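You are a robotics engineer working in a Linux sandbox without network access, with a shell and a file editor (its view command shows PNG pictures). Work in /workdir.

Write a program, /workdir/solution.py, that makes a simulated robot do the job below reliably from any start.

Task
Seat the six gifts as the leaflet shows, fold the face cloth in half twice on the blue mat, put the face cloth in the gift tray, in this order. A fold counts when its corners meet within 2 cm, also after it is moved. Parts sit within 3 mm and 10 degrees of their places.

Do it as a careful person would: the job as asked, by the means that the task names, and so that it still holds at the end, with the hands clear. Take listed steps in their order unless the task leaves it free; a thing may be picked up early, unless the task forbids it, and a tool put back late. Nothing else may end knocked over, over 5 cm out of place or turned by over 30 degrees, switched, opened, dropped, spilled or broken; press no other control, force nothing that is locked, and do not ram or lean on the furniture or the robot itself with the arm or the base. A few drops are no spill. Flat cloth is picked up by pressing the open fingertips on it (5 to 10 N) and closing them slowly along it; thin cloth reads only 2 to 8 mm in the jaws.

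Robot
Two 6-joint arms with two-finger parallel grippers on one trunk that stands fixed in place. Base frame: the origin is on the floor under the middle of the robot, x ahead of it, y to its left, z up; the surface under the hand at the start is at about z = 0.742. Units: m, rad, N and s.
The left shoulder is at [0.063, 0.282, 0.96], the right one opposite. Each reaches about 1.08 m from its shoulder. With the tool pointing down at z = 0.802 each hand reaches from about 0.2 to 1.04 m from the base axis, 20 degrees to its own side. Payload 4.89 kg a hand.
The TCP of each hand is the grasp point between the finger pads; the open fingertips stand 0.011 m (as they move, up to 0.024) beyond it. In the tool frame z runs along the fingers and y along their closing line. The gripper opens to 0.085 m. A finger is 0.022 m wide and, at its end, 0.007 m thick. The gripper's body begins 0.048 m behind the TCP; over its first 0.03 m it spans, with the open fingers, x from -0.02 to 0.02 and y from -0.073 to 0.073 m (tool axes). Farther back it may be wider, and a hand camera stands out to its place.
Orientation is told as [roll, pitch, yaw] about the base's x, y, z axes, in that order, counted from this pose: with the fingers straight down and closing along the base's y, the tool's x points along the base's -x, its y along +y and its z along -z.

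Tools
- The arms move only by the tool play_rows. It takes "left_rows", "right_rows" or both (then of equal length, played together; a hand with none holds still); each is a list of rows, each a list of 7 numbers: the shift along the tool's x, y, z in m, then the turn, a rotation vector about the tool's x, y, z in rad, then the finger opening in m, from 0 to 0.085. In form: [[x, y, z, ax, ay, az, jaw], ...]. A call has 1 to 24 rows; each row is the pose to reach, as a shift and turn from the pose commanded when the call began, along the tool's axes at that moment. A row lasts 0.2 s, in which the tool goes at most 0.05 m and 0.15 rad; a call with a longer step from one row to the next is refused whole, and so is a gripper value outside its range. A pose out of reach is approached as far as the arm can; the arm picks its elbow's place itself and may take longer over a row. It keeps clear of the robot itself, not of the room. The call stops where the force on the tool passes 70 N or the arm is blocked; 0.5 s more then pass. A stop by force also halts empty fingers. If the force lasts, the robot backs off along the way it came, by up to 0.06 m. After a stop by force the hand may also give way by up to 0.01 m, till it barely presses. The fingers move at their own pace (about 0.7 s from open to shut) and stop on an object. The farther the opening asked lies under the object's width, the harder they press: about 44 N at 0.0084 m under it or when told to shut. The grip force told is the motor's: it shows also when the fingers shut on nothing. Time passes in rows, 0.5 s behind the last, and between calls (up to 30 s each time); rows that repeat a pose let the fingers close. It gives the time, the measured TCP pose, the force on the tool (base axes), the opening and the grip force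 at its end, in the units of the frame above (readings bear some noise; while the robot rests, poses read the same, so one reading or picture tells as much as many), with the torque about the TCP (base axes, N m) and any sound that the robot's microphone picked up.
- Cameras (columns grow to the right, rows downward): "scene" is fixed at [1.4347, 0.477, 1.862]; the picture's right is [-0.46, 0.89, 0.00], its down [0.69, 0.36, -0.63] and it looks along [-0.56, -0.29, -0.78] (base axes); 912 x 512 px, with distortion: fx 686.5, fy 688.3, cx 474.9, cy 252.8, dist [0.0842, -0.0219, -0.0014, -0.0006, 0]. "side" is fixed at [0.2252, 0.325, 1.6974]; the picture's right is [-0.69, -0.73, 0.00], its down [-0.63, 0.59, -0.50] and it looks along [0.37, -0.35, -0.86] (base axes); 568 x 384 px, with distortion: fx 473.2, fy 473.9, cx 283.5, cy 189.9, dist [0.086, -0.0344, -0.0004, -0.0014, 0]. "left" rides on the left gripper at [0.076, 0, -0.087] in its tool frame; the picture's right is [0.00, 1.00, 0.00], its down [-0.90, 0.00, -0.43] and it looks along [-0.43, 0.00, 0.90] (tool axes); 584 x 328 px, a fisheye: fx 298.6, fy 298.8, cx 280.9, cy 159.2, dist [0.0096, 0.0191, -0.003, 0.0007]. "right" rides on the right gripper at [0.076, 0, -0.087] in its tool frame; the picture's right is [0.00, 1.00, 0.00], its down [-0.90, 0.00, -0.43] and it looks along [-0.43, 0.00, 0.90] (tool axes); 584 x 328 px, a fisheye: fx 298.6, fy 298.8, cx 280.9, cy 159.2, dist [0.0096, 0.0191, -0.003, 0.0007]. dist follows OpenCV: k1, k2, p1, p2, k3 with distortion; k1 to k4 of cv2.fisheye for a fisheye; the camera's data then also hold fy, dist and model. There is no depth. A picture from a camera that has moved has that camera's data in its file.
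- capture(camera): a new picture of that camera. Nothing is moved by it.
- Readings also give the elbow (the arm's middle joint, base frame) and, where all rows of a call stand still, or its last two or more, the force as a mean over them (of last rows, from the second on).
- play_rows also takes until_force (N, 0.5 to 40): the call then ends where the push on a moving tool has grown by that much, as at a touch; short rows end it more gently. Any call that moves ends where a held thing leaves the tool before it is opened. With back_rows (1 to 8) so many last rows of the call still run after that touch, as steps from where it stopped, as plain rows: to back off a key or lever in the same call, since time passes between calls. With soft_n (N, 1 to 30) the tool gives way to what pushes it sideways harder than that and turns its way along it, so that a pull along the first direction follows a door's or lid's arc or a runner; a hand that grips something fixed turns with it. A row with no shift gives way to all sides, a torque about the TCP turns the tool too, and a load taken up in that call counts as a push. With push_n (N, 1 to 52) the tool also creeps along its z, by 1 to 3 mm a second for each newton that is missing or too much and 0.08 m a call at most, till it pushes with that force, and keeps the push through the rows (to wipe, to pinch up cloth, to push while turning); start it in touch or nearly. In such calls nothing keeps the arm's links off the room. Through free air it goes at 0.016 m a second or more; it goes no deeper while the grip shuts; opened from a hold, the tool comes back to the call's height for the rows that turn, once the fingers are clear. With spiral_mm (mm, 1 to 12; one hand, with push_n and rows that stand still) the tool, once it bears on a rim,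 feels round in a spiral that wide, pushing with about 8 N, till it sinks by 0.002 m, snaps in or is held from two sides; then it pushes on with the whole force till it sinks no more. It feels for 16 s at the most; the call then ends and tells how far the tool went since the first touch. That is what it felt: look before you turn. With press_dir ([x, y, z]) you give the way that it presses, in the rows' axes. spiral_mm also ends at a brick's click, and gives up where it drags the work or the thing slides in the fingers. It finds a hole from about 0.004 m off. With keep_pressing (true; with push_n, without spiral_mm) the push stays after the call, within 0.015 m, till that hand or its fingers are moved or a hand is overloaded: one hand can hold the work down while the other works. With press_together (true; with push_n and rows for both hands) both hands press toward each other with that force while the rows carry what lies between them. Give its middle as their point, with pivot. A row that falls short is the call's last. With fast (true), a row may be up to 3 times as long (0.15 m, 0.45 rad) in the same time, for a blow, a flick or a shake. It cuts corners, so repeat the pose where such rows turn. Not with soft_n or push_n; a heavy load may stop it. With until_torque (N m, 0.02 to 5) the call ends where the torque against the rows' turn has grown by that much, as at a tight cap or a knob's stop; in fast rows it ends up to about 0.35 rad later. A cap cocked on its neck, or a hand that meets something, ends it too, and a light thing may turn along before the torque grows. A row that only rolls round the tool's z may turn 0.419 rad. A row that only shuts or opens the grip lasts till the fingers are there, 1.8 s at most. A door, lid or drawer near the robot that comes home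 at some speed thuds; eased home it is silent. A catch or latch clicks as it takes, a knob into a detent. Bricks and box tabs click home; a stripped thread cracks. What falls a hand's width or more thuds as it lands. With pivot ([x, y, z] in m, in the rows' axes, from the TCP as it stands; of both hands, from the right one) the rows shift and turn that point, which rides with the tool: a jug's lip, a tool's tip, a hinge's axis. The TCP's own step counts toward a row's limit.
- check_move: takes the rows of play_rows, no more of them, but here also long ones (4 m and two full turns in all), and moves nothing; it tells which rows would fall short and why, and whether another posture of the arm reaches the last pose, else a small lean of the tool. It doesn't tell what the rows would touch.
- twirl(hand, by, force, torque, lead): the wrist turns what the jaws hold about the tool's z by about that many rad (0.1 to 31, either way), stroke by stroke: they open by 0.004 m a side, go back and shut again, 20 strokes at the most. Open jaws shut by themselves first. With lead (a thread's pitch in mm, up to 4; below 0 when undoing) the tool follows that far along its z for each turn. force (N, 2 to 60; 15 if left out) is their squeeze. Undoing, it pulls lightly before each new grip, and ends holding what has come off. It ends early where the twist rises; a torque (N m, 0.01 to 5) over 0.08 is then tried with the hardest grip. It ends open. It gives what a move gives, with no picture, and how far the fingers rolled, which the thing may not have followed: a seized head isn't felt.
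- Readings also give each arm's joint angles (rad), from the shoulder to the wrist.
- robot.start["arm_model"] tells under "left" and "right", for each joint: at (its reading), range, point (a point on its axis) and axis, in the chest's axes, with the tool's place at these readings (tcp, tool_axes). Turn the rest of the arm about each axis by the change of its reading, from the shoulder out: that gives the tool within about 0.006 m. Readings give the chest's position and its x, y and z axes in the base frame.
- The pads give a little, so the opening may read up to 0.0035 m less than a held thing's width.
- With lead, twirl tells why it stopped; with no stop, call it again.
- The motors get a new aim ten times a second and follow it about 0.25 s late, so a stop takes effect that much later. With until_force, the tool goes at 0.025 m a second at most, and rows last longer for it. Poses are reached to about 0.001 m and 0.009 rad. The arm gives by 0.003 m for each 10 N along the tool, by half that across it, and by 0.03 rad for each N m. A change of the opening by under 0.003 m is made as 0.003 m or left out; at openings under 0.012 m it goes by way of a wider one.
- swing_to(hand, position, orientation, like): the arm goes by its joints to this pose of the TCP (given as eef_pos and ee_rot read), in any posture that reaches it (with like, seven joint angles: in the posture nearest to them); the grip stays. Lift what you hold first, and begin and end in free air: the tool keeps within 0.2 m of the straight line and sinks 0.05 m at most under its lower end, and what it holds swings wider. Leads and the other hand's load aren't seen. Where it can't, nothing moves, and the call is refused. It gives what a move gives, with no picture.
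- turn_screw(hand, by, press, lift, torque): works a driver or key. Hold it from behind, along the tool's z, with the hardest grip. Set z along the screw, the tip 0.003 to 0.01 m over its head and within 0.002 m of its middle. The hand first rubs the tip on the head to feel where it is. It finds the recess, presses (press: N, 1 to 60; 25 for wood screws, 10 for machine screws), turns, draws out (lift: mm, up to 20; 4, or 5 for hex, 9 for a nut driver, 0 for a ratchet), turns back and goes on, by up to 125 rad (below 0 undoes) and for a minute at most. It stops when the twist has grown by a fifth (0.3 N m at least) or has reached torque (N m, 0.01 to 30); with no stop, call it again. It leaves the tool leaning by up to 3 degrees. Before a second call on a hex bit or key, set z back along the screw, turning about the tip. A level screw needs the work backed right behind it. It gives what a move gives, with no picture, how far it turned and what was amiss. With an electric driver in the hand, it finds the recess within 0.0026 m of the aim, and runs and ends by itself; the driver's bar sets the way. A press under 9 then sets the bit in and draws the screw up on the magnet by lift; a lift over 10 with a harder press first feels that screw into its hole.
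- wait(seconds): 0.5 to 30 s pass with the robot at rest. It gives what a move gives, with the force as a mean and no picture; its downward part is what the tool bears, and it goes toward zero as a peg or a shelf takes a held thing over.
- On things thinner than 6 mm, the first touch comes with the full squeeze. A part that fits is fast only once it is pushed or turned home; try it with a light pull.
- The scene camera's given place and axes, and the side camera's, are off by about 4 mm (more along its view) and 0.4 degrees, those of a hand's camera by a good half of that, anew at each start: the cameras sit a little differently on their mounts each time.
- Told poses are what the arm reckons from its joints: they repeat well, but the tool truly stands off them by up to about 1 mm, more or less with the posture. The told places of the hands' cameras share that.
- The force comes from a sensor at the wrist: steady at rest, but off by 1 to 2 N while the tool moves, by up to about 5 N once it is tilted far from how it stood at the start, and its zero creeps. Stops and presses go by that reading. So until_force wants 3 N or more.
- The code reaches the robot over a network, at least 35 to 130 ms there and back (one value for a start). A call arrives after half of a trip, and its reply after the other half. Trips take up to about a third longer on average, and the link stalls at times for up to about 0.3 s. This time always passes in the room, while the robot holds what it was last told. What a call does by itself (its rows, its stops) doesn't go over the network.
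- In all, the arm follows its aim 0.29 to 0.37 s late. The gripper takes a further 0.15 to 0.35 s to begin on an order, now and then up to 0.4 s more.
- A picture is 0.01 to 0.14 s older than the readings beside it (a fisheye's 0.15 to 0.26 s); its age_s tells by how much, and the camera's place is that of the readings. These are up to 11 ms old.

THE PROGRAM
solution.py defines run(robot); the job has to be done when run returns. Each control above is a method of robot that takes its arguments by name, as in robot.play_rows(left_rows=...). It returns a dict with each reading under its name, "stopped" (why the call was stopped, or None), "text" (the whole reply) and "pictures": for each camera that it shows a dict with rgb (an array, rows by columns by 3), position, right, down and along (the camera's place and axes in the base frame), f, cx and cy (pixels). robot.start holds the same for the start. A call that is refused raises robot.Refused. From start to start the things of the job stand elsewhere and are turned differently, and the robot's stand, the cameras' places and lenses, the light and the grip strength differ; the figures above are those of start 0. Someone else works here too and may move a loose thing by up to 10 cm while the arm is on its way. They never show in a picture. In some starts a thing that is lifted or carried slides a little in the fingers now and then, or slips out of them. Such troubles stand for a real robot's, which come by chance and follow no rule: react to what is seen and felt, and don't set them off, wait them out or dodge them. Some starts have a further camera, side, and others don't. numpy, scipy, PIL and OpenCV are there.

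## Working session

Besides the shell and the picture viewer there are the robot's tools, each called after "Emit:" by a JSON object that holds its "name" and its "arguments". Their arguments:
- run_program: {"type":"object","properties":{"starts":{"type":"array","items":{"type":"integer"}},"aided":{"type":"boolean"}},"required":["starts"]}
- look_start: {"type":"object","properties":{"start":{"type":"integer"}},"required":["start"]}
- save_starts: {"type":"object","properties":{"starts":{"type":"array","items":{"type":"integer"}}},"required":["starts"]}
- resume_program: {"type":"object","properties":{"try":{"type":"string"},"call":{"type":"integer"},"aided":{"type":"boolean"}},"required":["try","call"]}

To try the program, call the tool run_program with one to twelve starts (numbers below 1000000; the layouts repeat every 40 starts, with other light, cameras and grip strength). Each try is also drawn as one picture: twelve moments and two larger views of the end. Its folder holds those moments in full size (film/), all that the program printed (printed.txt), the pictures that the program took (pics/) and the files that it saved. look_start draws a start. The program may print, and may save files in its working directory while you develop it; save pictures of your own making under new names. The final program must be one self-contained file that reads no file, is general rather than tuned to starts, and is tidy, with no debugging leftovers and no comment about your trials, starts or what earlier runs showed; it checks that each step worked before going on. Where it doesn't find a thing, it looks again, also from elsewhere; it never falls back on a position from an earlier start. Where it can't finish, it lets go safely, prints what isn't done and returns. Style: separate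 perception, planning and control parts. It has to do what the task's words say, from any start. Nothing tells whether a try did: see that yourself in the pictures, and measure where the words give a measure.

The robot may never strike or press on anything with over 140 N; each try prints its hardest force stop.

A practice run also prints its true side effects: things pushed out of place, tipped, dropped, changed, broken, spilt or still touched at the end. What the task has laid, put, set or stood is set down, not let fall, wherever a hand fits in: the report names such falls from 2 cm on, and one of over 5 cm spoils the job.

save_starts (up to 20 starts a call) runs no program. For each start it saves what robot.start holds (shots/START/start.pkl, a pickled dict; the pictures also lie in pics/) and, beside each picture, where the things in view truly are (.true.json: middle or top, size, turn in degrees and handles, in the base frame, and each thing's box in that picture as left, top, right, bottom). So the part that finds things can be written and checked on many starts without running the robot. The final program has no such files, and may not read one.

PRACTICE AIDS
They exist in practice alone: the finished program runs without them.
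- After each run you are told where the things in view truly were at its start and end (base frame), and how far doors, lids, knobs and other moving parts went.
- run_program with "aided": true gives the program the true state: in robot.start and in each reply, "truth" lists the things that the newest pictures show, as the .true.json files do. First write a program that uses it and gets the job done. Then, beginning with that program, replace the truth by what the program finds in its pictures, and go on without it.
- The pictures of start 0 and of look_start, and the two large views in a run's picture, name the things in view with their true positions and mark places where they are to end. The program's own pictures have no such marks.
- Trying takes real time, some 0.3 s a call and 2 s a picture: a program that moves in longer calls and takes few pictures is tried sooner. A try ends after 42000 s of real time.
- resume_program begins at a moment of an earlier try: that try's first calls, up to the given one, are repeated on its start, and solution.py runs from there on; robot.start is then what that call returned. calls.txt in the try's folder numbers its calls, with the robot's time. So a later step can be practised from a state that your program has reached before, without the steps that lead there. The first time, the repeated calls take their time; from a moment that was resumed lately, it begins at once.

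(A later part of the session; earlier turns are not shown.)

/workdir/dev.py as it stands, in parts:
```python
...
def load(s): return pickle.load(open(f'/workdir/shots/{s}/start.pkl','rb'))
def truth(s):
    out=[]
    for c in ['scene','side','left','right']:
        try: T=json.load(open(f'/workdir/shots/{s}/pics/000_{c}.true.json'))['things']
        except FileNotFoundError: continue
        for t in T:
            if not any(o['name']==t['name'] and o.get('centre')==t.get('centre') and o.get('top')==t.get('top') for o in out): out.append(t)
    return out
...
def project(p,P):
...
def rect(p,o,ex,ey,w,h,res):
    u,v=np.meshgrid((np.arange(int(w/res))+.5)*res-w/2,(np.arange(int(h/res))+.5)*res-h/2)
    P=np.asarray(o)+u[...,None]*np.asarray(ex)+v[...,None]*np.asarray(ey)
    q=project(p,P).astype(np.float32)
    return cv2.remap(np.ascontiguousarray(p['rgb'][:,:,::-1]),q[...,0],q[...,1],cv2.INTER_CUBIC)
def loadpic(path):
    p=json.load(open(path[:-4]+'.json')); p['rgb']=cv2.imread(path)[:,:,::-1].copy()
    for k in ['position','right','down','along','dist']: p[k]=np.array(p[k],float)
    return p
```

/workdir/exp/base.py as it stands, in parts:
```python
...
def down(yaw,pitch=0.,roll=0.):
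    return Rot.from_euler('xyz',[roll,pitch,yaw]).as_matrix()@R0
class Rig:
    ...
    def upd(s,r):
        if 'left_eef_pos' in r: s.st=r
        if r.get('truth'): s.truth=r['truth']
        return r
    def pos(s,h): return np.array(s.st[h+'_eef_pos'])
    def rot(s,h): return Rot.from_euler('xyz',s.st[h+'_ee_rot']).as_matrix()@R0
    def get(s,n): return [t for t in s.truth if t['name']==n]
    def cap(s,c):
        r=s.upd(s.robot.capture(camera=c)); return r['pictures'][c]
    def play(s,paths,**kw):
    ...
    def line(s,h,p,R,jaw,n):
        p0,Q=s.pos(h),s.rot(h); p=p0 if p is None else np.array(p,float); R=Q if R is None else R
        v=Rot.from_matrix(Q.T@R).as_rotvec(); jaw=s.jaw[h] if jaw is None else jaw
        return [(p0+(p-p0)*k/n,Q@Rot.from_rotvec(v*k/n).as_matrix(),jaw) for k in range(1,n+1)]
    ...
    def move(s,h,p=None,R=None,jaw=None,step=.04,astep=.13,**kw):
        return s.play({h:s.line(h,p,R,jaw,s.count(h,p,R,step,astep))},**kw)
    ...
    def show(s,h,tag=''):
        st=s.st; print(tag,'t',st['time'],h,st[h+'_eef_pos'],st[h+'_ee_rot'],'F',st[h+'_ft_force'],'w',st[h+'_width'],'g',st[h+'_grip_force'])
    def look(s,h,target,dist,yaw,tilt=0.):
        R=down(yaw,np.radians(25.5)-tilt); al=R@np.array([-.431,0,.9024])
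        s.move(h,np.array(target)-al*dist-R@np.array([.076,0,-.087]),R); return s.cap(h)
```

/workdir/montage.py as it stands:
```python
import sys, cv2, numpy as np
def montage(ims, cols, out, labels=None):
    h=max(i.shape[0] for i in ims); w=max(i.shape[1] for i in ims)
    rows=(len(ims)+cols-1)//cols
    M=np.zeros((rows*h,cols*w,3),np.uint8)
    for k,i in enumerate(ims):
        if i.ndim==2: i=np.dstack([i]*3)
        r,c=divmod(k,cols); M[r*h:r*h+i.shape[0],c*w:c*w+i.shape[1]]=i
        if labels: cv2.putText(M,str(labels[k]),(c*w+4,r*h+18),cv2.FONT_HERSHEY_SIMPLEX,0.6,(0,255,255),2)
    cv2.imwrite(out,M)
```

```bash
cd /workdir; ls runs/003_start0 runs/003_start0/pics; cut -c1-250 runs/003_start0/printed.txt | sed -n 2,45p; head -c 1500 runs/003_start0/calls.txt; python3 -c "
from dev import *
import glob
f=sorted(glob.glob('runs/003_start0/pics/*left.png'))
f=[x for x in f if '000_' not in x]
montage([cv2.imread(x) for x in f],3,'v/m0.png',[x[-12:-9] for x in f])
"
```

```text
runs/003_start0:
calls.txt
film
film.png
pics
printed.txt
solution.py

runs/003_start0/pics:
000_left.json
000_left.png
000_right.json
000_right.png
000_scene.json
000_scene.png
000_side.json
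000_side.png
005_left.json
005_left.png
007_left.json
007_left.png
009_left.json
009_left.png
012_left.json
012_left.png
016_left.json
016_left.png
018_left.json
018_left.png
020_left.json
020_left.png
022_left.json
022_left.png
025_left.json
025_left.png
time: 2.4
left_eef_pos: [0.6309, 0.2976, 1.0076]
left_ee_rot: [0.0, 0.0, 0.0]
left_ft_force: [0.0, 0.3, -0.6]
left_moment: [-0.04, 0.01, -0.01]
left_width: 0.0852
left_grip_force: 0.0
left_joint angles: [-0.021, 0.229, 0.0, 1.665, 1.894, 1.571, -0.021]
left_elbow: [0.157, 0.415, 1.3741]
right_eef_pos: [0.4502, -0.4495, 1.1998]
right_ee_rot: [0.003, -0.002, 0.0]
right_ft_force: [0.2, 0.5, -1.4]
right_moment: [-0.06, 0.03, 0.0]
right_width: 0.0852
right_grip_force: 0.0
right_joint angles: [-0.428, -0.281, 0.0, 1.663, 1.382, 1.566, -0.428]
right_elbow: [-0.0439, -0.3649, 1.3677]
right joints allow a turn about the tool's z of: [3.491, -2.618]
chest position: [-0.0, -0.0, 0.96]
chest axes: [[1.0, -0.0001, 0.0001], [0.0001, 1.0, 0.0], [-0.0001, 0.0, 1.0]]
dict_keys(['stopped', 'text', 'time', 'left_eef_pos', 'left_ee_rot', 'left_ft_force', 'left_moment', 'left_width', 'left_grip_force', 'left_joint angles', 'left_elbow', 'right_eef_pos', 'right_ee_rot', 'right_ft_force', 'right_moment', 'right_width',
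time: 7.8
left_eef_pos: [0.4736, 0.0351, 0.9689]
left_ee_rot: [0.004, 0.447, -0.14]
left_ft_force: [-0.3, 0.2, -0.3]
left_moment: [0.02, 0.0, 0.01]
left_width: 0.0852
left_grip_force: 0.0
left_joint angles: [0.452, 0.426, 0.0, 1.452, 1.449, 1.442, 0.283]
left_elbow: [0.2151, 0.3371, 1.347]
right_eef_pos: [0.4501, -0.4496, 1.1999]
right_ee_rot: [0.002, 0.0, 0.0]
right_ft_force: [0.6, 0.0, -0.6]
right_moment: [0.01, 0.08, -0.01]
right_width: 0.0852
right_grip_force: 0.0
right_joint angles: [-0.426, -0.281, 0.0, 1.662, 1.382, 1.569, -0.426]
right_elbow: [-0.0439, -0.3649, 1.3677]
left joints allow a turn about the tool's z of: [3.316, -2.618]
chest position: [0.0001, -0.0, 0.96]
chest axes: [[1.0, 0.0, 0.0], [0.0, 1.0, 0.0], [0.0, 0.0, 1.0]]
{'stopped': None, 'text': 'left hand would fall short: row 1 (row 1: joint 3 at its end (1 is at the shoulder); short by 0.89 m and 0.0 rad; no clear posture reaches the last pose from here)', 'left hand would fall short': 'row 1 (row 1: joint 3 at i
real 23.75599431991577 24.2
1 2.4 s play_rows
2 4.5 s play_rows
3 6.2 s play_rows
4 6.3 s capture
5 7.8 s play_rows
6 7.9 s capture
7 10.2 s play_rows
8 10.2 s capture
9 12.4 s play_rows
10 12.4 s capture
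11 15.8 s play_rows
12 17.7 s play_rows
13 17.8 s capture
14 19.3 s play_rows
15 19.3 s capture
16 21.1 s play_rows
17 21.1 s capture
18 22.5 s play_rows
19 22.5 s capture
20 24.2 s play_rows
21 24.2 s capture
22 24.2 s check_move
```

View /workdir/v/m0.png

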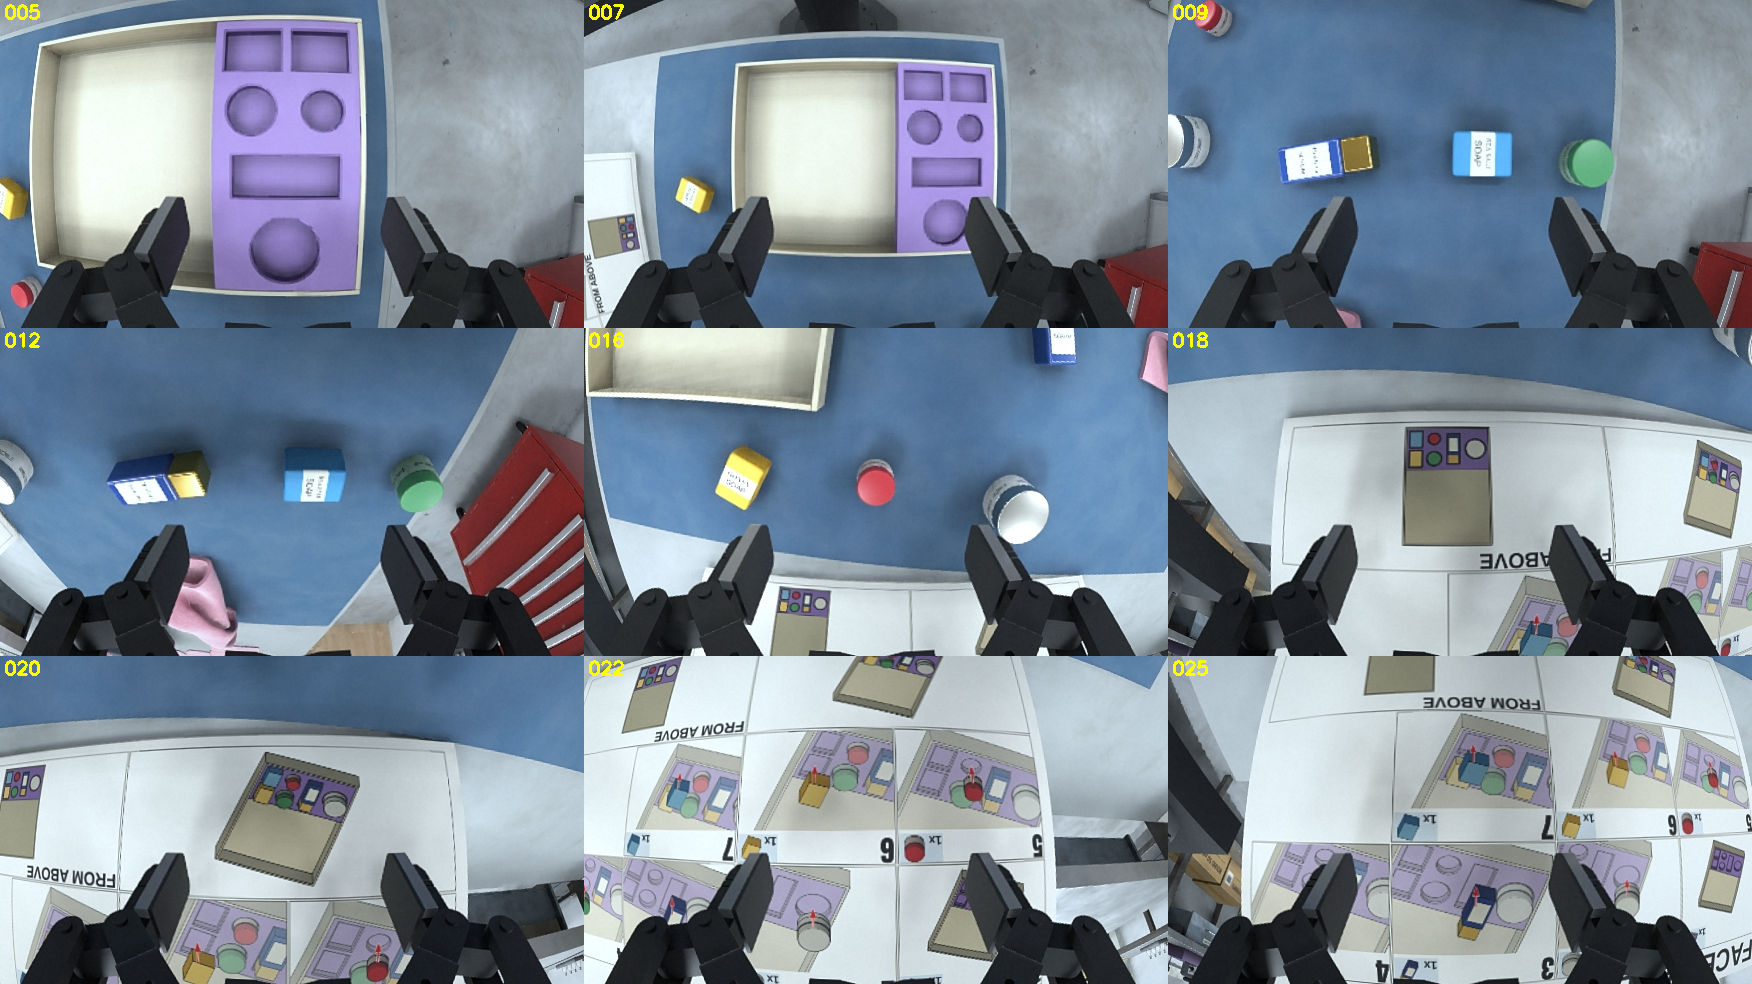

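```bash
cd /workdir
cat >> exp/base.py <<'E'
    def cloth(s,c='scene',tag=''):
        s.cap(c); t=s.get('face cloth')
        if not t: print(tag,'no cloth'); return None
        t=t[0]; print(tag,'own',t['own_corners'],'open',t.get('lies_open'),{k:v for k,v in t.items() if k not in('own_corners','lies_open','corners','name','box')}); return np.array(t['own_corners'])
    def pinch(s,h,xy,yaw,w=0.04,F=7,tilt=0.):
        R=down(yaw,tilt); s.move(h,[xy[0],xy[1],0.83],R,w); s.move(h,[xy[0],xy[1],0.778],R,w)
        s.move(h,[xy[0],xy[1],0.75],R,w,step=0.002,until_force=4); s.show(h,'touch')
        rows=[[0,0,0,0,0,0,w]]*2+[[0,0,0,0,0,0,float(x)] for x in np.linspace(w,0,9)[1:]]+[[0,0,0,0,0,0,0]]*2
        s.upd(s.robot.play_rows(**{h+'_rows':rows},push_n=F)); s.jaw[h]=0; s.show(h,'pinched')
E
cat > exp/e2.py <<'E'
def run(robot):
    g=Rig(robot); t0=time.time()
    c=np.array(g.get('face cloth')[0]['own_corners'])
    g.move('right',[0.5,-0.35,1.2])
    g.look('left',[0.91,-0.06,0.76],0.24,0)
    g.pinch('left',c[2,:2]+[0.01,0.006],np.radians(-50),0.04)
    g.cap('left')
    g.move('left',g.pos('left')+[0.03,0,0.1],step=0.02); g.show('left'); g.cloth()
    g.move('left',[0.88,-0.05,1.2],down(0),step=0.03); g.show('left'); g.cloth(); g.cap('left'); g.cap('side')
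    g.upd(robot.wait(seconds=2));g.cloth()
    print('real',time.time()-t0, g.st['time'])
E
cat exp/base.py exp/e2.py > solution.py; cat > pv.py <<'E'
import sys,glob,cv2,os
from montage import montage
d=sorted(glob.glob('runs/*'))[-1] if sys.argv[1]=='-' else glob.glob('runs/'+sys.argv[1]+'*')[0]
f=[x for x in sorted(glob.glob(d+'/pics/*.png')) if '/000_' not in x]
if len(sys.argv)>2: f=eval('f['+sys.argv[2]+']')
ims=[cv2.imread(x) for x in f]
W=int(os.environ.get('W',584))
ims=[cv2.resize(i,(W,int(W*328/584)),interpolation=cv2.INTER_AREA) for i in ims]
montage(ims,1760//W,'v/m0.png',[os.path.basename(x)[:-4] for x in f]); print(d,len(f))
E
```

```text
(no output)
```

Emit:
{"name": "run_program", "arguments": {"starts": [0], "aided": true}}

```text
start 0: the program ran to its end; ended at 19 s after 16 calls; force stops 0; side effects: none; picture: runs/004_start0/film.png
truly, at the start (base frame, m): gift tray middle [0.443, 0.038, 0.759], turned 172.0 degrees; face cream jar middle [0.683, -0.199, 0.76], turned -101.0 degrees; serum bottle middle [0.699, -0.042, 0.754], turned 9.0 degrees; eye cream pot middle [0.701, 0.15, 0.756], turned -114.0 degrees; lip balm pot middle [0.564, -0.177, 0.756], turned 61.0 degrees; guest soap middle [0.459, -0.174, 0.754], turned -32.0 degrees; guest soap middle [0.695, 0.071, 0.754], turned -1.0 degrees; face cloth middle [0.935, -0.052, 0.767], its own corners [[1.011, -0.029, 0.745], [0.892, -0.06, 0.748], [0.819, -0.072, 0.745], [0.959, -0.112, 0.75]], 23% lying open; blue mat top [0.664, -0.048, 0.742], turned 172.0 degrees; gift tray top [0.435, -0.014, 0.746], turned 172.0 degrees; gift leaflet middle [0.596, -0.383, 0.873], turned 177.0 degrees
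truly, at the end (base frame, m): gift tray middle [0.443, 0.038, 0.759], turned 172.0 degrees; face cream jar middle [0.683, -0.199, 0.76], turned -101.0 degrees; serum bottle middle [0.699, -0.042, 0.754], turned 9.0 degrees; eye cream pot middle [0.701, 0.15, 0.756], turned -114.0 degrees; lip balm pot middle [0.564, -0.177, 0.756], turned 61.0 degrees; guest soap middle [0.459, -0.174, 0.754], turned -32.0 degrees; guest soap middle [0.695, 0.071, 0.754], turned -1.0 degrees; face cloth middle [0.932, -0.055, 0.766], its own corners [[1.011, -0.029, 0.745], [0.892, -0.061, 0.747], [0.819, -0.074, 0.745], [0.963, -0.113, 0.745]], 24% lying open; blue mat top [0.664, -0.048, 0.742], turned 172.0 degrees; gift tray top [0.435, -0.014, 0.746], turned 172.0 degrees; address label middle [1.17, -0.193, 0.815], turned 172.0 degrees; label feeder middle [1.164, -0.236, 0.777], turned 172.0 degrees; gift leaflet middle [0.596, -0.383, 0.873], turned 177.0 degrees; mailer right inner wall middle [1.252, -0.057, 0.741], turned to 0.0 degrees (shut 90.0, open 0.0)
truly, parts that move: mailer right inner wall turns from 90 (shut) to 0 (open) degrees: 0 at the start, 0 to 0 on the way, 0 at the end
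  stopped: stopped in row 7 (left hand): the force on the tool changed by as much as was asked; the commanded pose now lies on the row's line, as far along as the tool got
touch t 9.7 left [0.829, -0.0656, 0.7717] [0.004, 0.0, -0.871] F [-0.4, 0.1, 1.8] w 0.04 g 0.5
pinched t 13.4 left [0.8309, -0.0644, 0.7703] [0.003, -0.005, -0.871] F [2.4, 2.6, 6.7] w 0.0 g 35.4
 t 15.0 left [0.8442, -0.0647, 0.818] [0.002, -0.005, -0.873] F [-0.2, -0.1, -0.3] w 0.0 g 35.3
 own [[1.011, -0.029, 0.745], [0.892, -0.061, 0.747], [0.819, -0.074, 0.745], [0.963, -0.113, 0.745]] open 0.24 {'centre': [0.932, -0.055, 0.766], 'top_z': 0.808}
 t 16.0 left [0.844, -0.063, 0.8379] [0.0, -0.012, -0.829] F [-0.4, -0.1, -0.1] w 0.0 g 35.3
 own [[1.011, -0.029, 0.745], [0.892, -0.061, 0.747], [0.819, -0.074, 0.745], [0.963, -0.113, 0.745]] open 0.24 {'centre': [0.932, -0.055, 0.766], 'top_z': 0.808}
 own [[1.011, -0.029, 0.745], [0.892, -0.061, 0.747], [0.819, -0.074, 0.745], [0.963, -0.113, 0.745]] open 0.24 {'centre': [0.932, -0.055, 0.766], 'top_z': 0.808}
real 38.10123610496521 18.6
```

```bash
cd /workdir; python3 pv.py -; cat $(ls -d runs/*|tail -1)/printed.txt
```

```text
runs/004_start0 7
  stopped: stopped in row 7 (left hand): the force on the tool changed by as much as was asked; the commanded pose now lies on the row's line, as far along as the tool got
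touch t 9.7 left [0.829, -0.0656, 0.7717] [0.004, 0.0, -0.871] F [-0.4, 0.1, 1.8] w 0.04 g 0.5
pinched t 13.4 left [0.8309, -0.0644, 0.7703] [0.003, -0.005, -0.871] F [2.4, 2.6, 6.7] w 0.0 g 35.4
 t 15.0 left [0.8442, -0.0647, 0.818] [0.002, -0.005, -0.873] F [-0.2, -0.1, -0.3] w 0.0 g 35.3
 own [[1.011, -0.029, 0.745], [0.892, -0.061, 0.747], [0.819, -0.074, 0.745], [0.963, -0.113, 0.745]] open 0.24 {'centre': [0.932, -0.055, 0.766], 'top_z': 0.808}
 t 16.0 left [0.844, -0.063, 0.8379] [0.0, -0.012, -0.829] F [-0.4, -0.1, -0.1] w 0.0 g 35.3
 own [[1.011, -0.029, 0.745], [0.892, -0.061, 0.747], [0.819, -0.074, 0.745], [0.963, -0.113, 0.745]] open 0.24 {'centre': [0.932, -0.055, 0.766], 'top_z': 0.808}
 own [[1.011, -0.029, 0.745], [0.892, -0.061, 0.747], [0.819, -0.074, 0.745], [0.963, -0.113, 0.745]] open 0.24 {'centre': [0.932, -0.055, 0.766], 'top_z': 0.808}
real 38.10123610496521 18.6
```

View /workdir/v/m0.png

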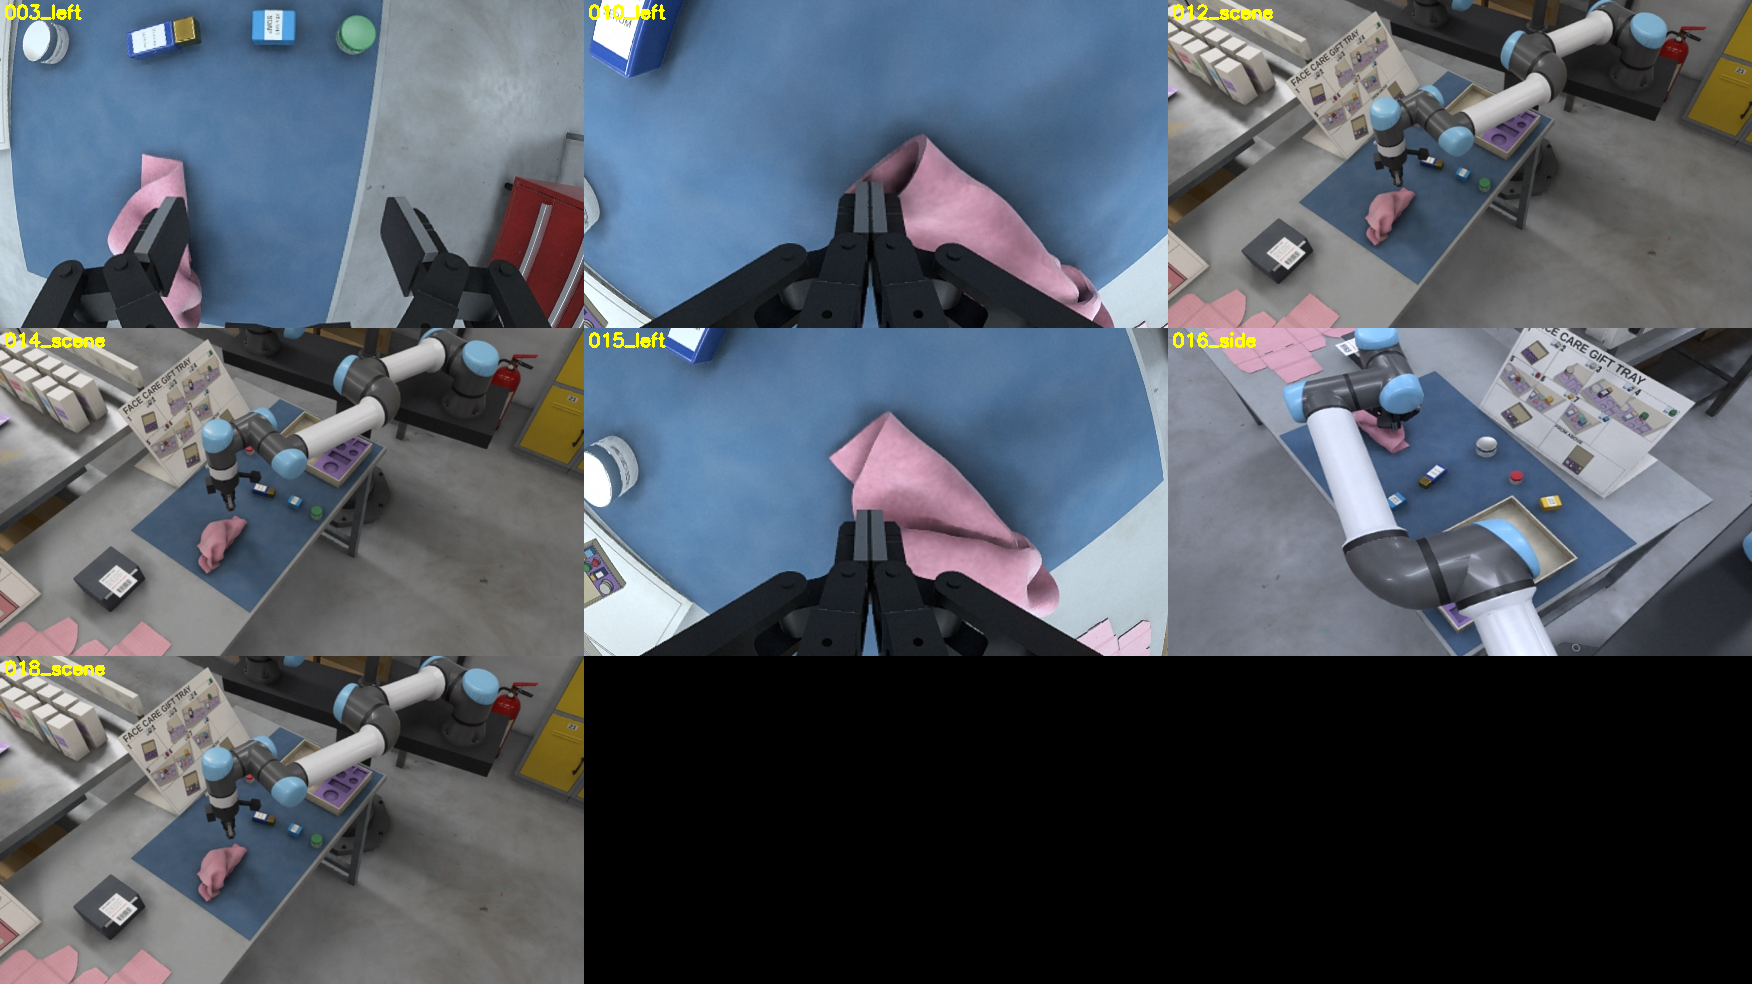

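```bash
cd /workdir; python3 -c "
from dev import *
ims=[]
a=np.radians(172); ex=np.array([np.cos(a),np.sin(a),0]); ey=np.array([np.sin(a),-np.cos(a),0])
for f in ['005','007']:
    p=loadpic(f'runs/003_start0/pics/{f}_left.png'); print(p['position'],p['along'])
    for z in [0.760]:
        im=rect(p,np.array([0.443,0.038,z])+ey*0.087,ex,ey,0.24,0.14,0.0002)
        for k in range(-12,13): cv2.line(im,(600+k*50,0),(600+k*50,10),(0,0,255),1); cv2.putText(im,str(k*10),(590+k*50,22),0,.35,(0,0,255))
        for k in range(-6,7): cv2.line(im,(0,365+k*50),(10,365+k*50),(0,0,255),1); cv2.putText(im,str(-90-k*10),(12,368+k*50),0,.35,(0,0,255))
        ims.append(im)
montage(ims,1,'v/m0.png')
"
```

```text
[0.4545 0.1255 0.98  ] [ 0.0001 -0.006  -1.    ]
[0.4429 0.0387 1.0802] [-0.0016  0.003  -1.    ]
```

View /workdir/v/m0.png

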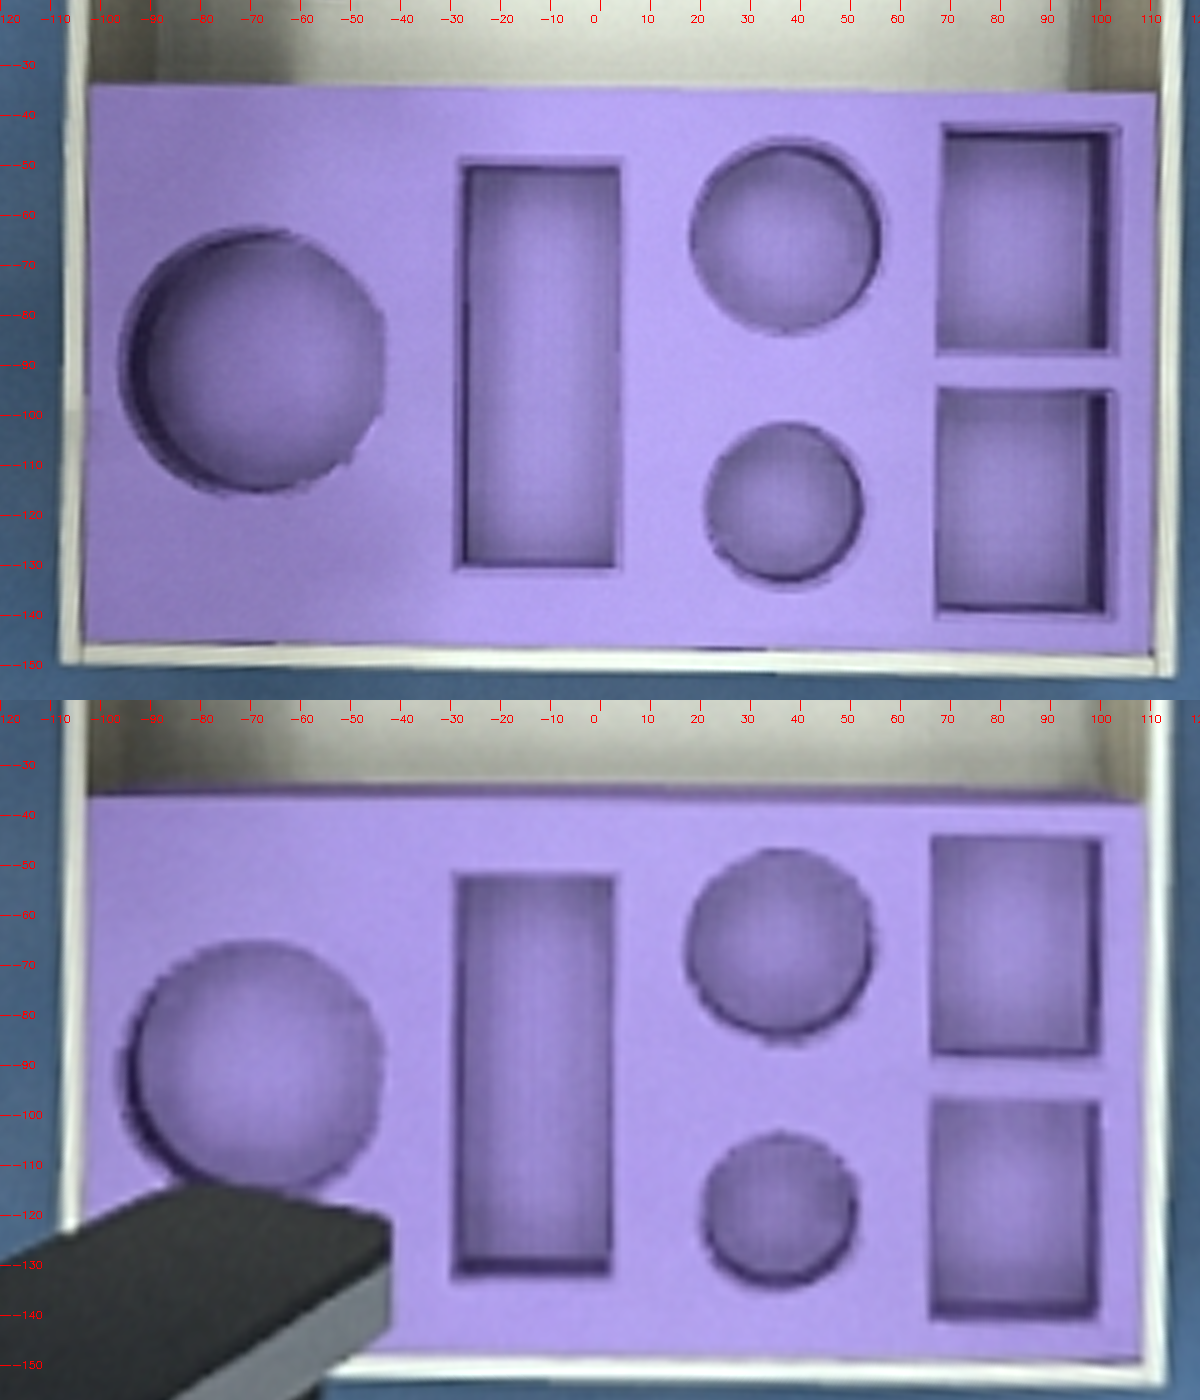

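```bash
cd /workdir
cat >> exp/base.py <<'E'
    def go(s,h,p,R,jaw=None,step=.04,**kw):
        p0=s.pos(h);Q=s.rot(h);p=np.array(p,float); r0=ik(h,p0,Q)[1]; r1=ik(h,p,R)[1]; jaw=s.jaw[h] if jaw is None else jaw
        def at(t):
            q=p0+(p-p0)*t; z=unit(Q[:,2]*(1-t)+R[:,2]*t); a=wrist(h,q,z)[0]; r=r0+(r1-r0)*t
            x=-(a*np.cos(r)+np.cross(-z,a)*np.sin(r)); return q,np.stack([x,np.cross(z,x),z],1),jaw
        n=max(1,int(np.ceil(np.linalg.norm(p-p0)/step)))
        while True:
            P=[at(k/n) for k in range(n+1)]
            if max(Rot.from_matrix(a[1].T@b[1]).magnitude() for a,b in zip(P,P[1:]))<.13: break
            n+=1
        r=s.play({h:P[1:]},**kw)
        if np.linalg.norm(s.pos(h)-p)>.004 and not r['stopped']: print('SHORT',s.pos(h),p,ik(h,p,R))
        return r
def unit(v): return v/np.linalg.norm(v)
def wrist(h,p,z):
    sg=1 if h=='left' else -1; W=np.array(p)-.242*z-[.06,.42*sg,.96]
    phi=np.arctan2(W[1],W[0])+sg*np.arcsin(.134/np.hypot(W[0],W[1])); n=np.array([-np.sin(phi),np.cos(phi),0])
    a=unit(np.cross(z,n)); w=W-.1*a; w-=n*(w@n); return a,np.linalg.norm(w)
def ik(h,p,R):
    a,d=wrist(h,p,R[:,2]); return .817-d,np.arctan2(np.cross(a,-R[:,0])@-R[:,2],a@-R[:,0])
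def rz(a): return np.array([[np.cos(a),-np.sin(a)],[np.sin(a),np.cos(a)]])
E
cat > exp/e3.py <<'E'
def run(robot):
    g=Rig(robot); t0=time.time(); h='left'
    T=g.get('gift tray')[0]; ty=np.radians(T['yaw']); tc=np.array(T['centre'][:2])
    S=g.get('guest soap')
    L=[(g.get('face cream jar')[0],(-70.5,-88.3),0),(g.get('serum bottle')[0],(-15.7,-88.4),1),(g.get('eye cream pot')[0],(31.6,-63.5),0),(g.get('lip balm pot')[0],(31.6,-114.7),0),(S[0],(77.6,-63.5),2),(S[1],(77.6,-114),2)]
    g.move('right',[0.45,-0.4,1.2])
    for k,(o,pk,sym) in enumerate(L):
        c=np.array(o['centre'][:2]); w=o['size'][0]; t=tc+rz(ty)@np.array(pk)/1000
        best=None
        for f in (0,np.pi):
            yp=ty+f+(0 if k==0 else np.pi/2)
            for f2 in ([0,np.pi] if sym==2 else [0]):
                yg=yp if sym==0 else np.radians(o['yaw'])+np.pi/2+f+f2
                a,b=ik(h,[*c,.8],down(yg))[1],ik(h,[*t,.8],down(yp))[1]
                cost=max(abs(a),abs(b))
                if best is None or cost<best[0]: best=(cost,yg,yp)
        _,yg,yp=best; z=0.742+o['size'][2]-0.011+0.023
        g.go(h,[*c,.88],down(yg),w+.025); g.cap(h)
        g.go(h,[*c,z],down(yg),step=.025); g.move(h,jaw=w-.005); g.show(h,'grip '+o['name'])
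        g.go(h,[*c,.86],down(yg)); g.go(h,[*t,.86],down(yp)); g.go(h,[*t,z+.034],down(yp)); g.cap(h)
        g.go(h,[*t,z],down(yp),step=.002,until_force=5); g.show(h,'down %.4f'%(g.pos(h)[2]-z))
        g.move(h,jaw=w+.003); g.show(h,'open'); g.go(h,[*t,.88],down(yp))
    g.look(h,[*(tc+rz(ty)@[0,-.088]),.77],.24,0)
    print([t for t in g.truth if 'tilt' in t])
    print('real',time.time()-t0, g.st['time'])
E
cat exp/base.py exp/e3.py > solution.py
```

```text
(no output)
```

Emit:
{"name": "run_program", "arguments": {"starts": [23], "aided": true}}

```text
start 23: the program ran to its end; ended at 93 s after 69 calls; force stops 0; side effects: none; picture: runs/005_start23/film.png
truly, at the start (base frame, m): gift tray middle [0.363, -0.057, 0.759], turned 178.0 degrees; face cream jar middle [0.619, -0.235, 0.76], turned 145.0 degrees; serum bottle middle [0.65, 0.059, 0.754], turned 150.0 degrees; eye cream pot middle [0.517, -0.075, 0.756], turned -99.0 degrees; lip balm pot middle [0.558, 0.084, 0.756], turned 130.0 degrees; guest soap middle [0.544, -0.159, 0.754], turned 21.0 degrees; guest soap middle [0.458, 0.138, 0.754], turned 76.0 degrees; face cloth middle [0.831, -0.016, 0.768], its own corners [[0.903, 0.014, 0.745], [0.793, -0.038, 0.747], [0.721, -0.065, 0.745], [0.887, -0.053, 0.774]], 25% lying open; blue mat top [0.615, -0.066, 0.742], turned -179.0 degrees; gift tray top [0.361, -0.11, 0.746], turned 178.0 degrees; gift leaflet middle [0.497, -0.417, 0.873], turned -179.0 degrees; boxed perfume middle [0.778, -0.653, 0.925], turned 98.0 degrees
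truly, at the end (base frame, m): gift tray middle [0.363, -0.057, 0.759], turned 178.0 degrees; face cream jar middle [0.436, 0.027, 0.784], turned 158.0 degrees; serum bottle middle [0.382, 0.031, 0.778], turned 178.0 degrees; eye cream pot middle [0.335, 0.007, 0.78], turned -100.0 degrees; lip balm pot middle [0.336, 0.059, 0.78], turned 131.0 degrees; guest soap middle [0.288, 0.009, 0.778], turned -2.0 degrees; guest soap middle [0.29, 0.059, 0.778], turned -2.0 degrees; face cloth middle [0.831, -0.016, 0.768], its own corners [[0.903, 0.014, 0.745], [0.793, -0.038, 0.747], [0.721, -0.065, 0.745], [0.887, -0.053, 0.774]], 25% lying open; blue mat top [0.615, -0.066, 0.742], turned -179.0 degrees; gift tray top [0.361, -0.11, 0.746], turned 178.0 degrees; gift leaflet middle [0.497, -0.417, 0.873], turned -179.0 degrees
ft hand): the force on the tool changed by as much as was asked; the commanded pose now lies on the row's line, as far along as the tool got
down 0.0244 t 56.9 left [0.3352, 0.0584, 0.8064] [0.002, -0.005, -1.602] F [0.0, -0.6, 0.2] w 0.0275 g 18.4
open t 58.1 left [0.3352, 0.0584, 0.8064] [0.002, -0.005, -1.602] F [0.1, 0.1, 0.0] w 0.0307 g 0.1
grip guest soap t 64.5 left [0.5441, -0.1591, 0.779] [-0.004, 0.0, -1.208] F [0.4, -0.1, 0.5] w 0.0301 g 18.9
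  stopped: stopped in row 8 (left hand): the force on the tool changed by as much as was asked; the commanded pose now lies on the row's line, as far along as the tool got
down 0.0239 t 71.4 left [0.2877, 0.0093, 0.8029] [-0.002, 0.002, -1.609] F [-0.3, 0.1, 0.5] w 0.0301 g 19.7
open t 72.8 left [0.2877, 0.0093, 0.8029] [-0.002, 0.002, -1.609] F [-0.2, -0.2, 0.5] w 0.0333 g 0.0
grip guest soap t 79.8 left [0.4571, 0.1374, 0.7787] [0.002, 0.003, -0.241] F [0.2, -0.1, 0.7] w 0.0301 g 18.5
  stopped: stopped in row 8 (left hand): the force on the tool changed by as much as was asked; the commanded pose now lies on the row's line, as far along as the tool got
down 0.0235 t 87.3 left [0.2901, 0.0597, 0.8025] [0.004, 0.0, -1.609] F [1.0, -0.3, 1.8] w 0.0301 g 18.6
open t 89.1 left [0.2901, 0.0597, 0.8025] [0.002, 0.0, -1.607] F [0.0, -0.2, 0.8] w 0.0333 g 0.0
[{'name': 'gift tray', 'centre': [0.363, -0.057, 0.759], 'size': [0.21, 0.29, 0.035], 'yaw': 178.0, 'tilt': 0, 'foot_top_z': [0.742, 0.777]}, {'name': 'face cream jar', 'centre': [0.436, 0.027, 0.784], 'size': [0.048, 0.048, 0.036], 'yaw': 158.0, 'tilt': 0, 'foot_top_z': [0.766, 0.802]}, {'name': 'serum bottle', 'centre': [0.382, 0.031, 0.778], 'size': [0.028, 0.075, 0.024], 'yaw': 178.0, 'tilt': 0, 'foot_top_z': [0.766, 0.79]}, {'name': 'eye cream pot', 'centre': [0.335, 0.007, 0.78], 'size': [0.034, 0.034, 0.029], 'yaw': -100.0, 'tilt': 0, 'foot_top_z': [0.766, 0.795]}, {'name': 'lip balm pot', 'centre': [0.336, 0.059, 0.78], 'size': [0.028, 0.028, 0.028], 'yaw': 131.0, 'tilt': 0, 'foot_top_z': [0.766, 0.794]}, {'name': 'guest soap', 'centre': [0.288, 0.009, 0.778], 'size': [0.03, 0.04, 0.025], 'yaw': -2.0, 'tilt': 0, 'foot_top_z': [0.766, 0.791]}, {'name': 'guest soap', 'centre': [0.29, 0.059, 0.778], 'size': [0.03, 0.04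, 0.025], 'yaw': -2.0, 'tilt': 0, 'foot_top_z': [0.766, 0.791]}, {'name': 'gift leaflet', 'centre': [0.497, -0.417, 0.873], 'size': [0.42, 0.193, 0.265], 'yaw': -179.0, 'tilt': 0, 'foot_top_z': [0.74, 1.005]}]
real 110.33363938331604 93.4
```

```bash
cd /workdir; W=440 python3 pv.py -; grep -v stopped: $(ls -d runs/*|tail -1)/printed.txt | head -18; tail -2 $(ls -d runs/*|tail -1)/calls.txt
```

```text
runs/005_start23 13
grip face cream jar t 8.2 left [0.6193, -0.2352, 0.7899] [-0.002, -0.003, -0.037] F [0.0, -0.6, 0.5] w 0.0474 g 18.7
down 0.0341 t 13.7 left [0.4366, 0.0284, 0.8241] [0.0, 0.002, -0.037] F [-0.1, -0.1, 0.4] w 0.0429 g 0.1
open t 14.9 left [0.4365, 0.0284, 0.8241] [0.0, 0.002, -0.037] F [-0.1, -0.2, 0.0] w 0.0509 g 0.0
grip serum bottle t 23.2 left [0.6504, 0.0589, 0.7779] [0.0, 0.002, -2.093] F [0.1, 0.0, 0.8] w 0.0282 g 19.2
down 0.0238 t 29.7 left [0.3819, 0.0302, 0.8018] [0.0, -0.007, -1.604] F [0.1, -0.7, 0.5] w 0.0282 g 19.1
open t 31.1 left [0.3818, 0.0302, 0.8018] [0.007, -0.002, -1.604] F [0.0, -0.6, 0.3] w 0.0314 g 0.0
grip eye cream pot t 36.7 left [0.5171, -0.0749, 0.7819] [0.002, 0.003, -1.604] F [0.0, -0.1, 0.3] w 0.0336 g 18.9
down 0.0229 t 43.1 left [0.3332, 0.0075, 0.8059] [0.0, -0.002, -1.602] F [0.2, -0.7, 0.0] w 0.0336 g 18.7
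open t 44.7 left [0.3332, 0.0075, 0.8059] [0.0, -0.002, -1.602] F [0.1, -0.3, 0.2] w 0.0378 g 0.0
grip lip balm pot t 50.7 left [0.5583, 0.0836, 0.7823] [0.005, 0.0, -1.598] F [0.6, -0.3, 0.4] w 0.0275 g 18.9
down 0.0244 t 56.9 left [0.3352, 0.0584, 0.8064] [0.002, -0.005, -1.602] F [0.0, -0.6, 0.2] w 0.0275 g 18.4
open t 58.1 left [0.3352, 0.0584, 0.8064] [0.002, -0.005, -1.602] F [0.1, 0.1, 0.0] w 0.0307 g 0.1
grip guest soap t 64.5 left [0.5441, -0.1591, 0.779] [-0.004, 0.0, -1.208] F [0.4, -0.1, 0.5] w 0.0301 g 18.9
down 0.0239 t 71.4 left [0.2877, 0.0093, 0.8029] [-0.002, 0.002, -1.609] F [-0.3, 0.1, 0.5] w 0.0301 g 19.7
open t 72.8 left [0.2877, 0.0093, 0.8029] [-0.002, 0.002, -1.609] F [-0.2, -0.2, 0.5] w 0.0333 g 0.0
grip guest soap t 79.8 left [0.4571, 0.1374, 0.7787] [0.002, 0.003, -0.241] F [0.2, -0.1, 0.7] w 0.0301 g 18.5
down 0.0235 t 87.3 left [0.2901, 0.0597, 0.8025] [0.004, 0.0, -1.609] F [1.0, -0.3, 1.8] w 0.0301 g 18.6
open t 89.1 left [0.2901, 0.0597, 0.8025] [0.002, 0.0, -1.607] F [0.0, -0.2, 0.8] w 0.0333 g 0.0
68 93.4 s play_rows
69 93.5 s capture
```

View /workdir/v/m0.png

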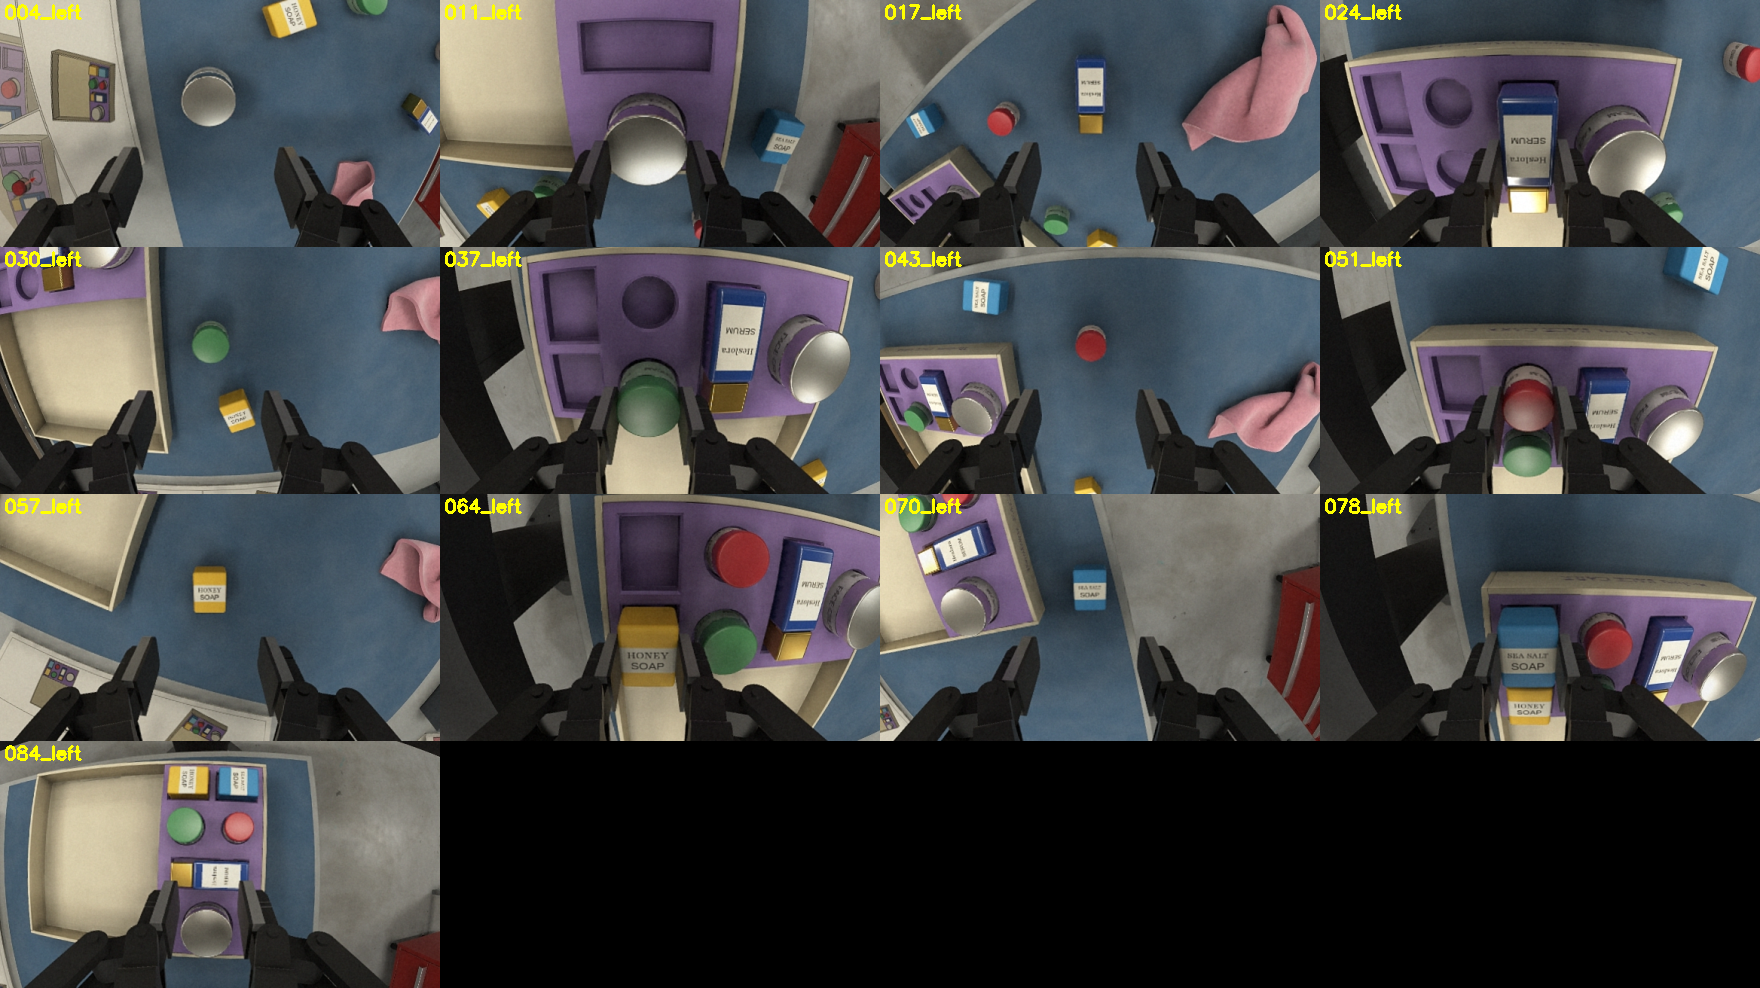

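```bash
cd /workdir; sed -n 2,3p runs/005_start23/printed.txt
cat > exp/e4.py <<'E'
def run(robot):
    g=Rig(robot); t0=time.time(); h='left'
    c=g.cloth()
    g.go(h,[.76,-.03,.98],down(0),.085); g.cap(h)
    g.pinch(h,c[2,:2]+[0.012,0.02],0,0.07)
    g.cap(h)
    g.go(h,g.pos(h)+[0.02,0,0.12],down(0),step=0.02); g.show(h); g.cloth()
    g.go(h,[0.78,-0.03,1.2],down(0),step=0.03); g.show(h); g.cloth(); g.cap(h); g.cap('side')
    g.upd(robot.wait(seconds=2));g.cloth()
    g.go('right',[0.55,-0.15,1.1],down(0.4,-0.8)); g.cap('right')
    print('real',time.time()-t0, g.st['time'])
E
cat exp/base.py exp/e4.py > solution.py
```

```text
  stopped: stopped in row 9 (left hand): the held thing left the tool; the commanded pose is now the measured one
  stopped: stopped in row 3 (left hand): the force on the tool changed by as much as was asked; the commanded pose now lies on the row's line, as far along as the tool got
```

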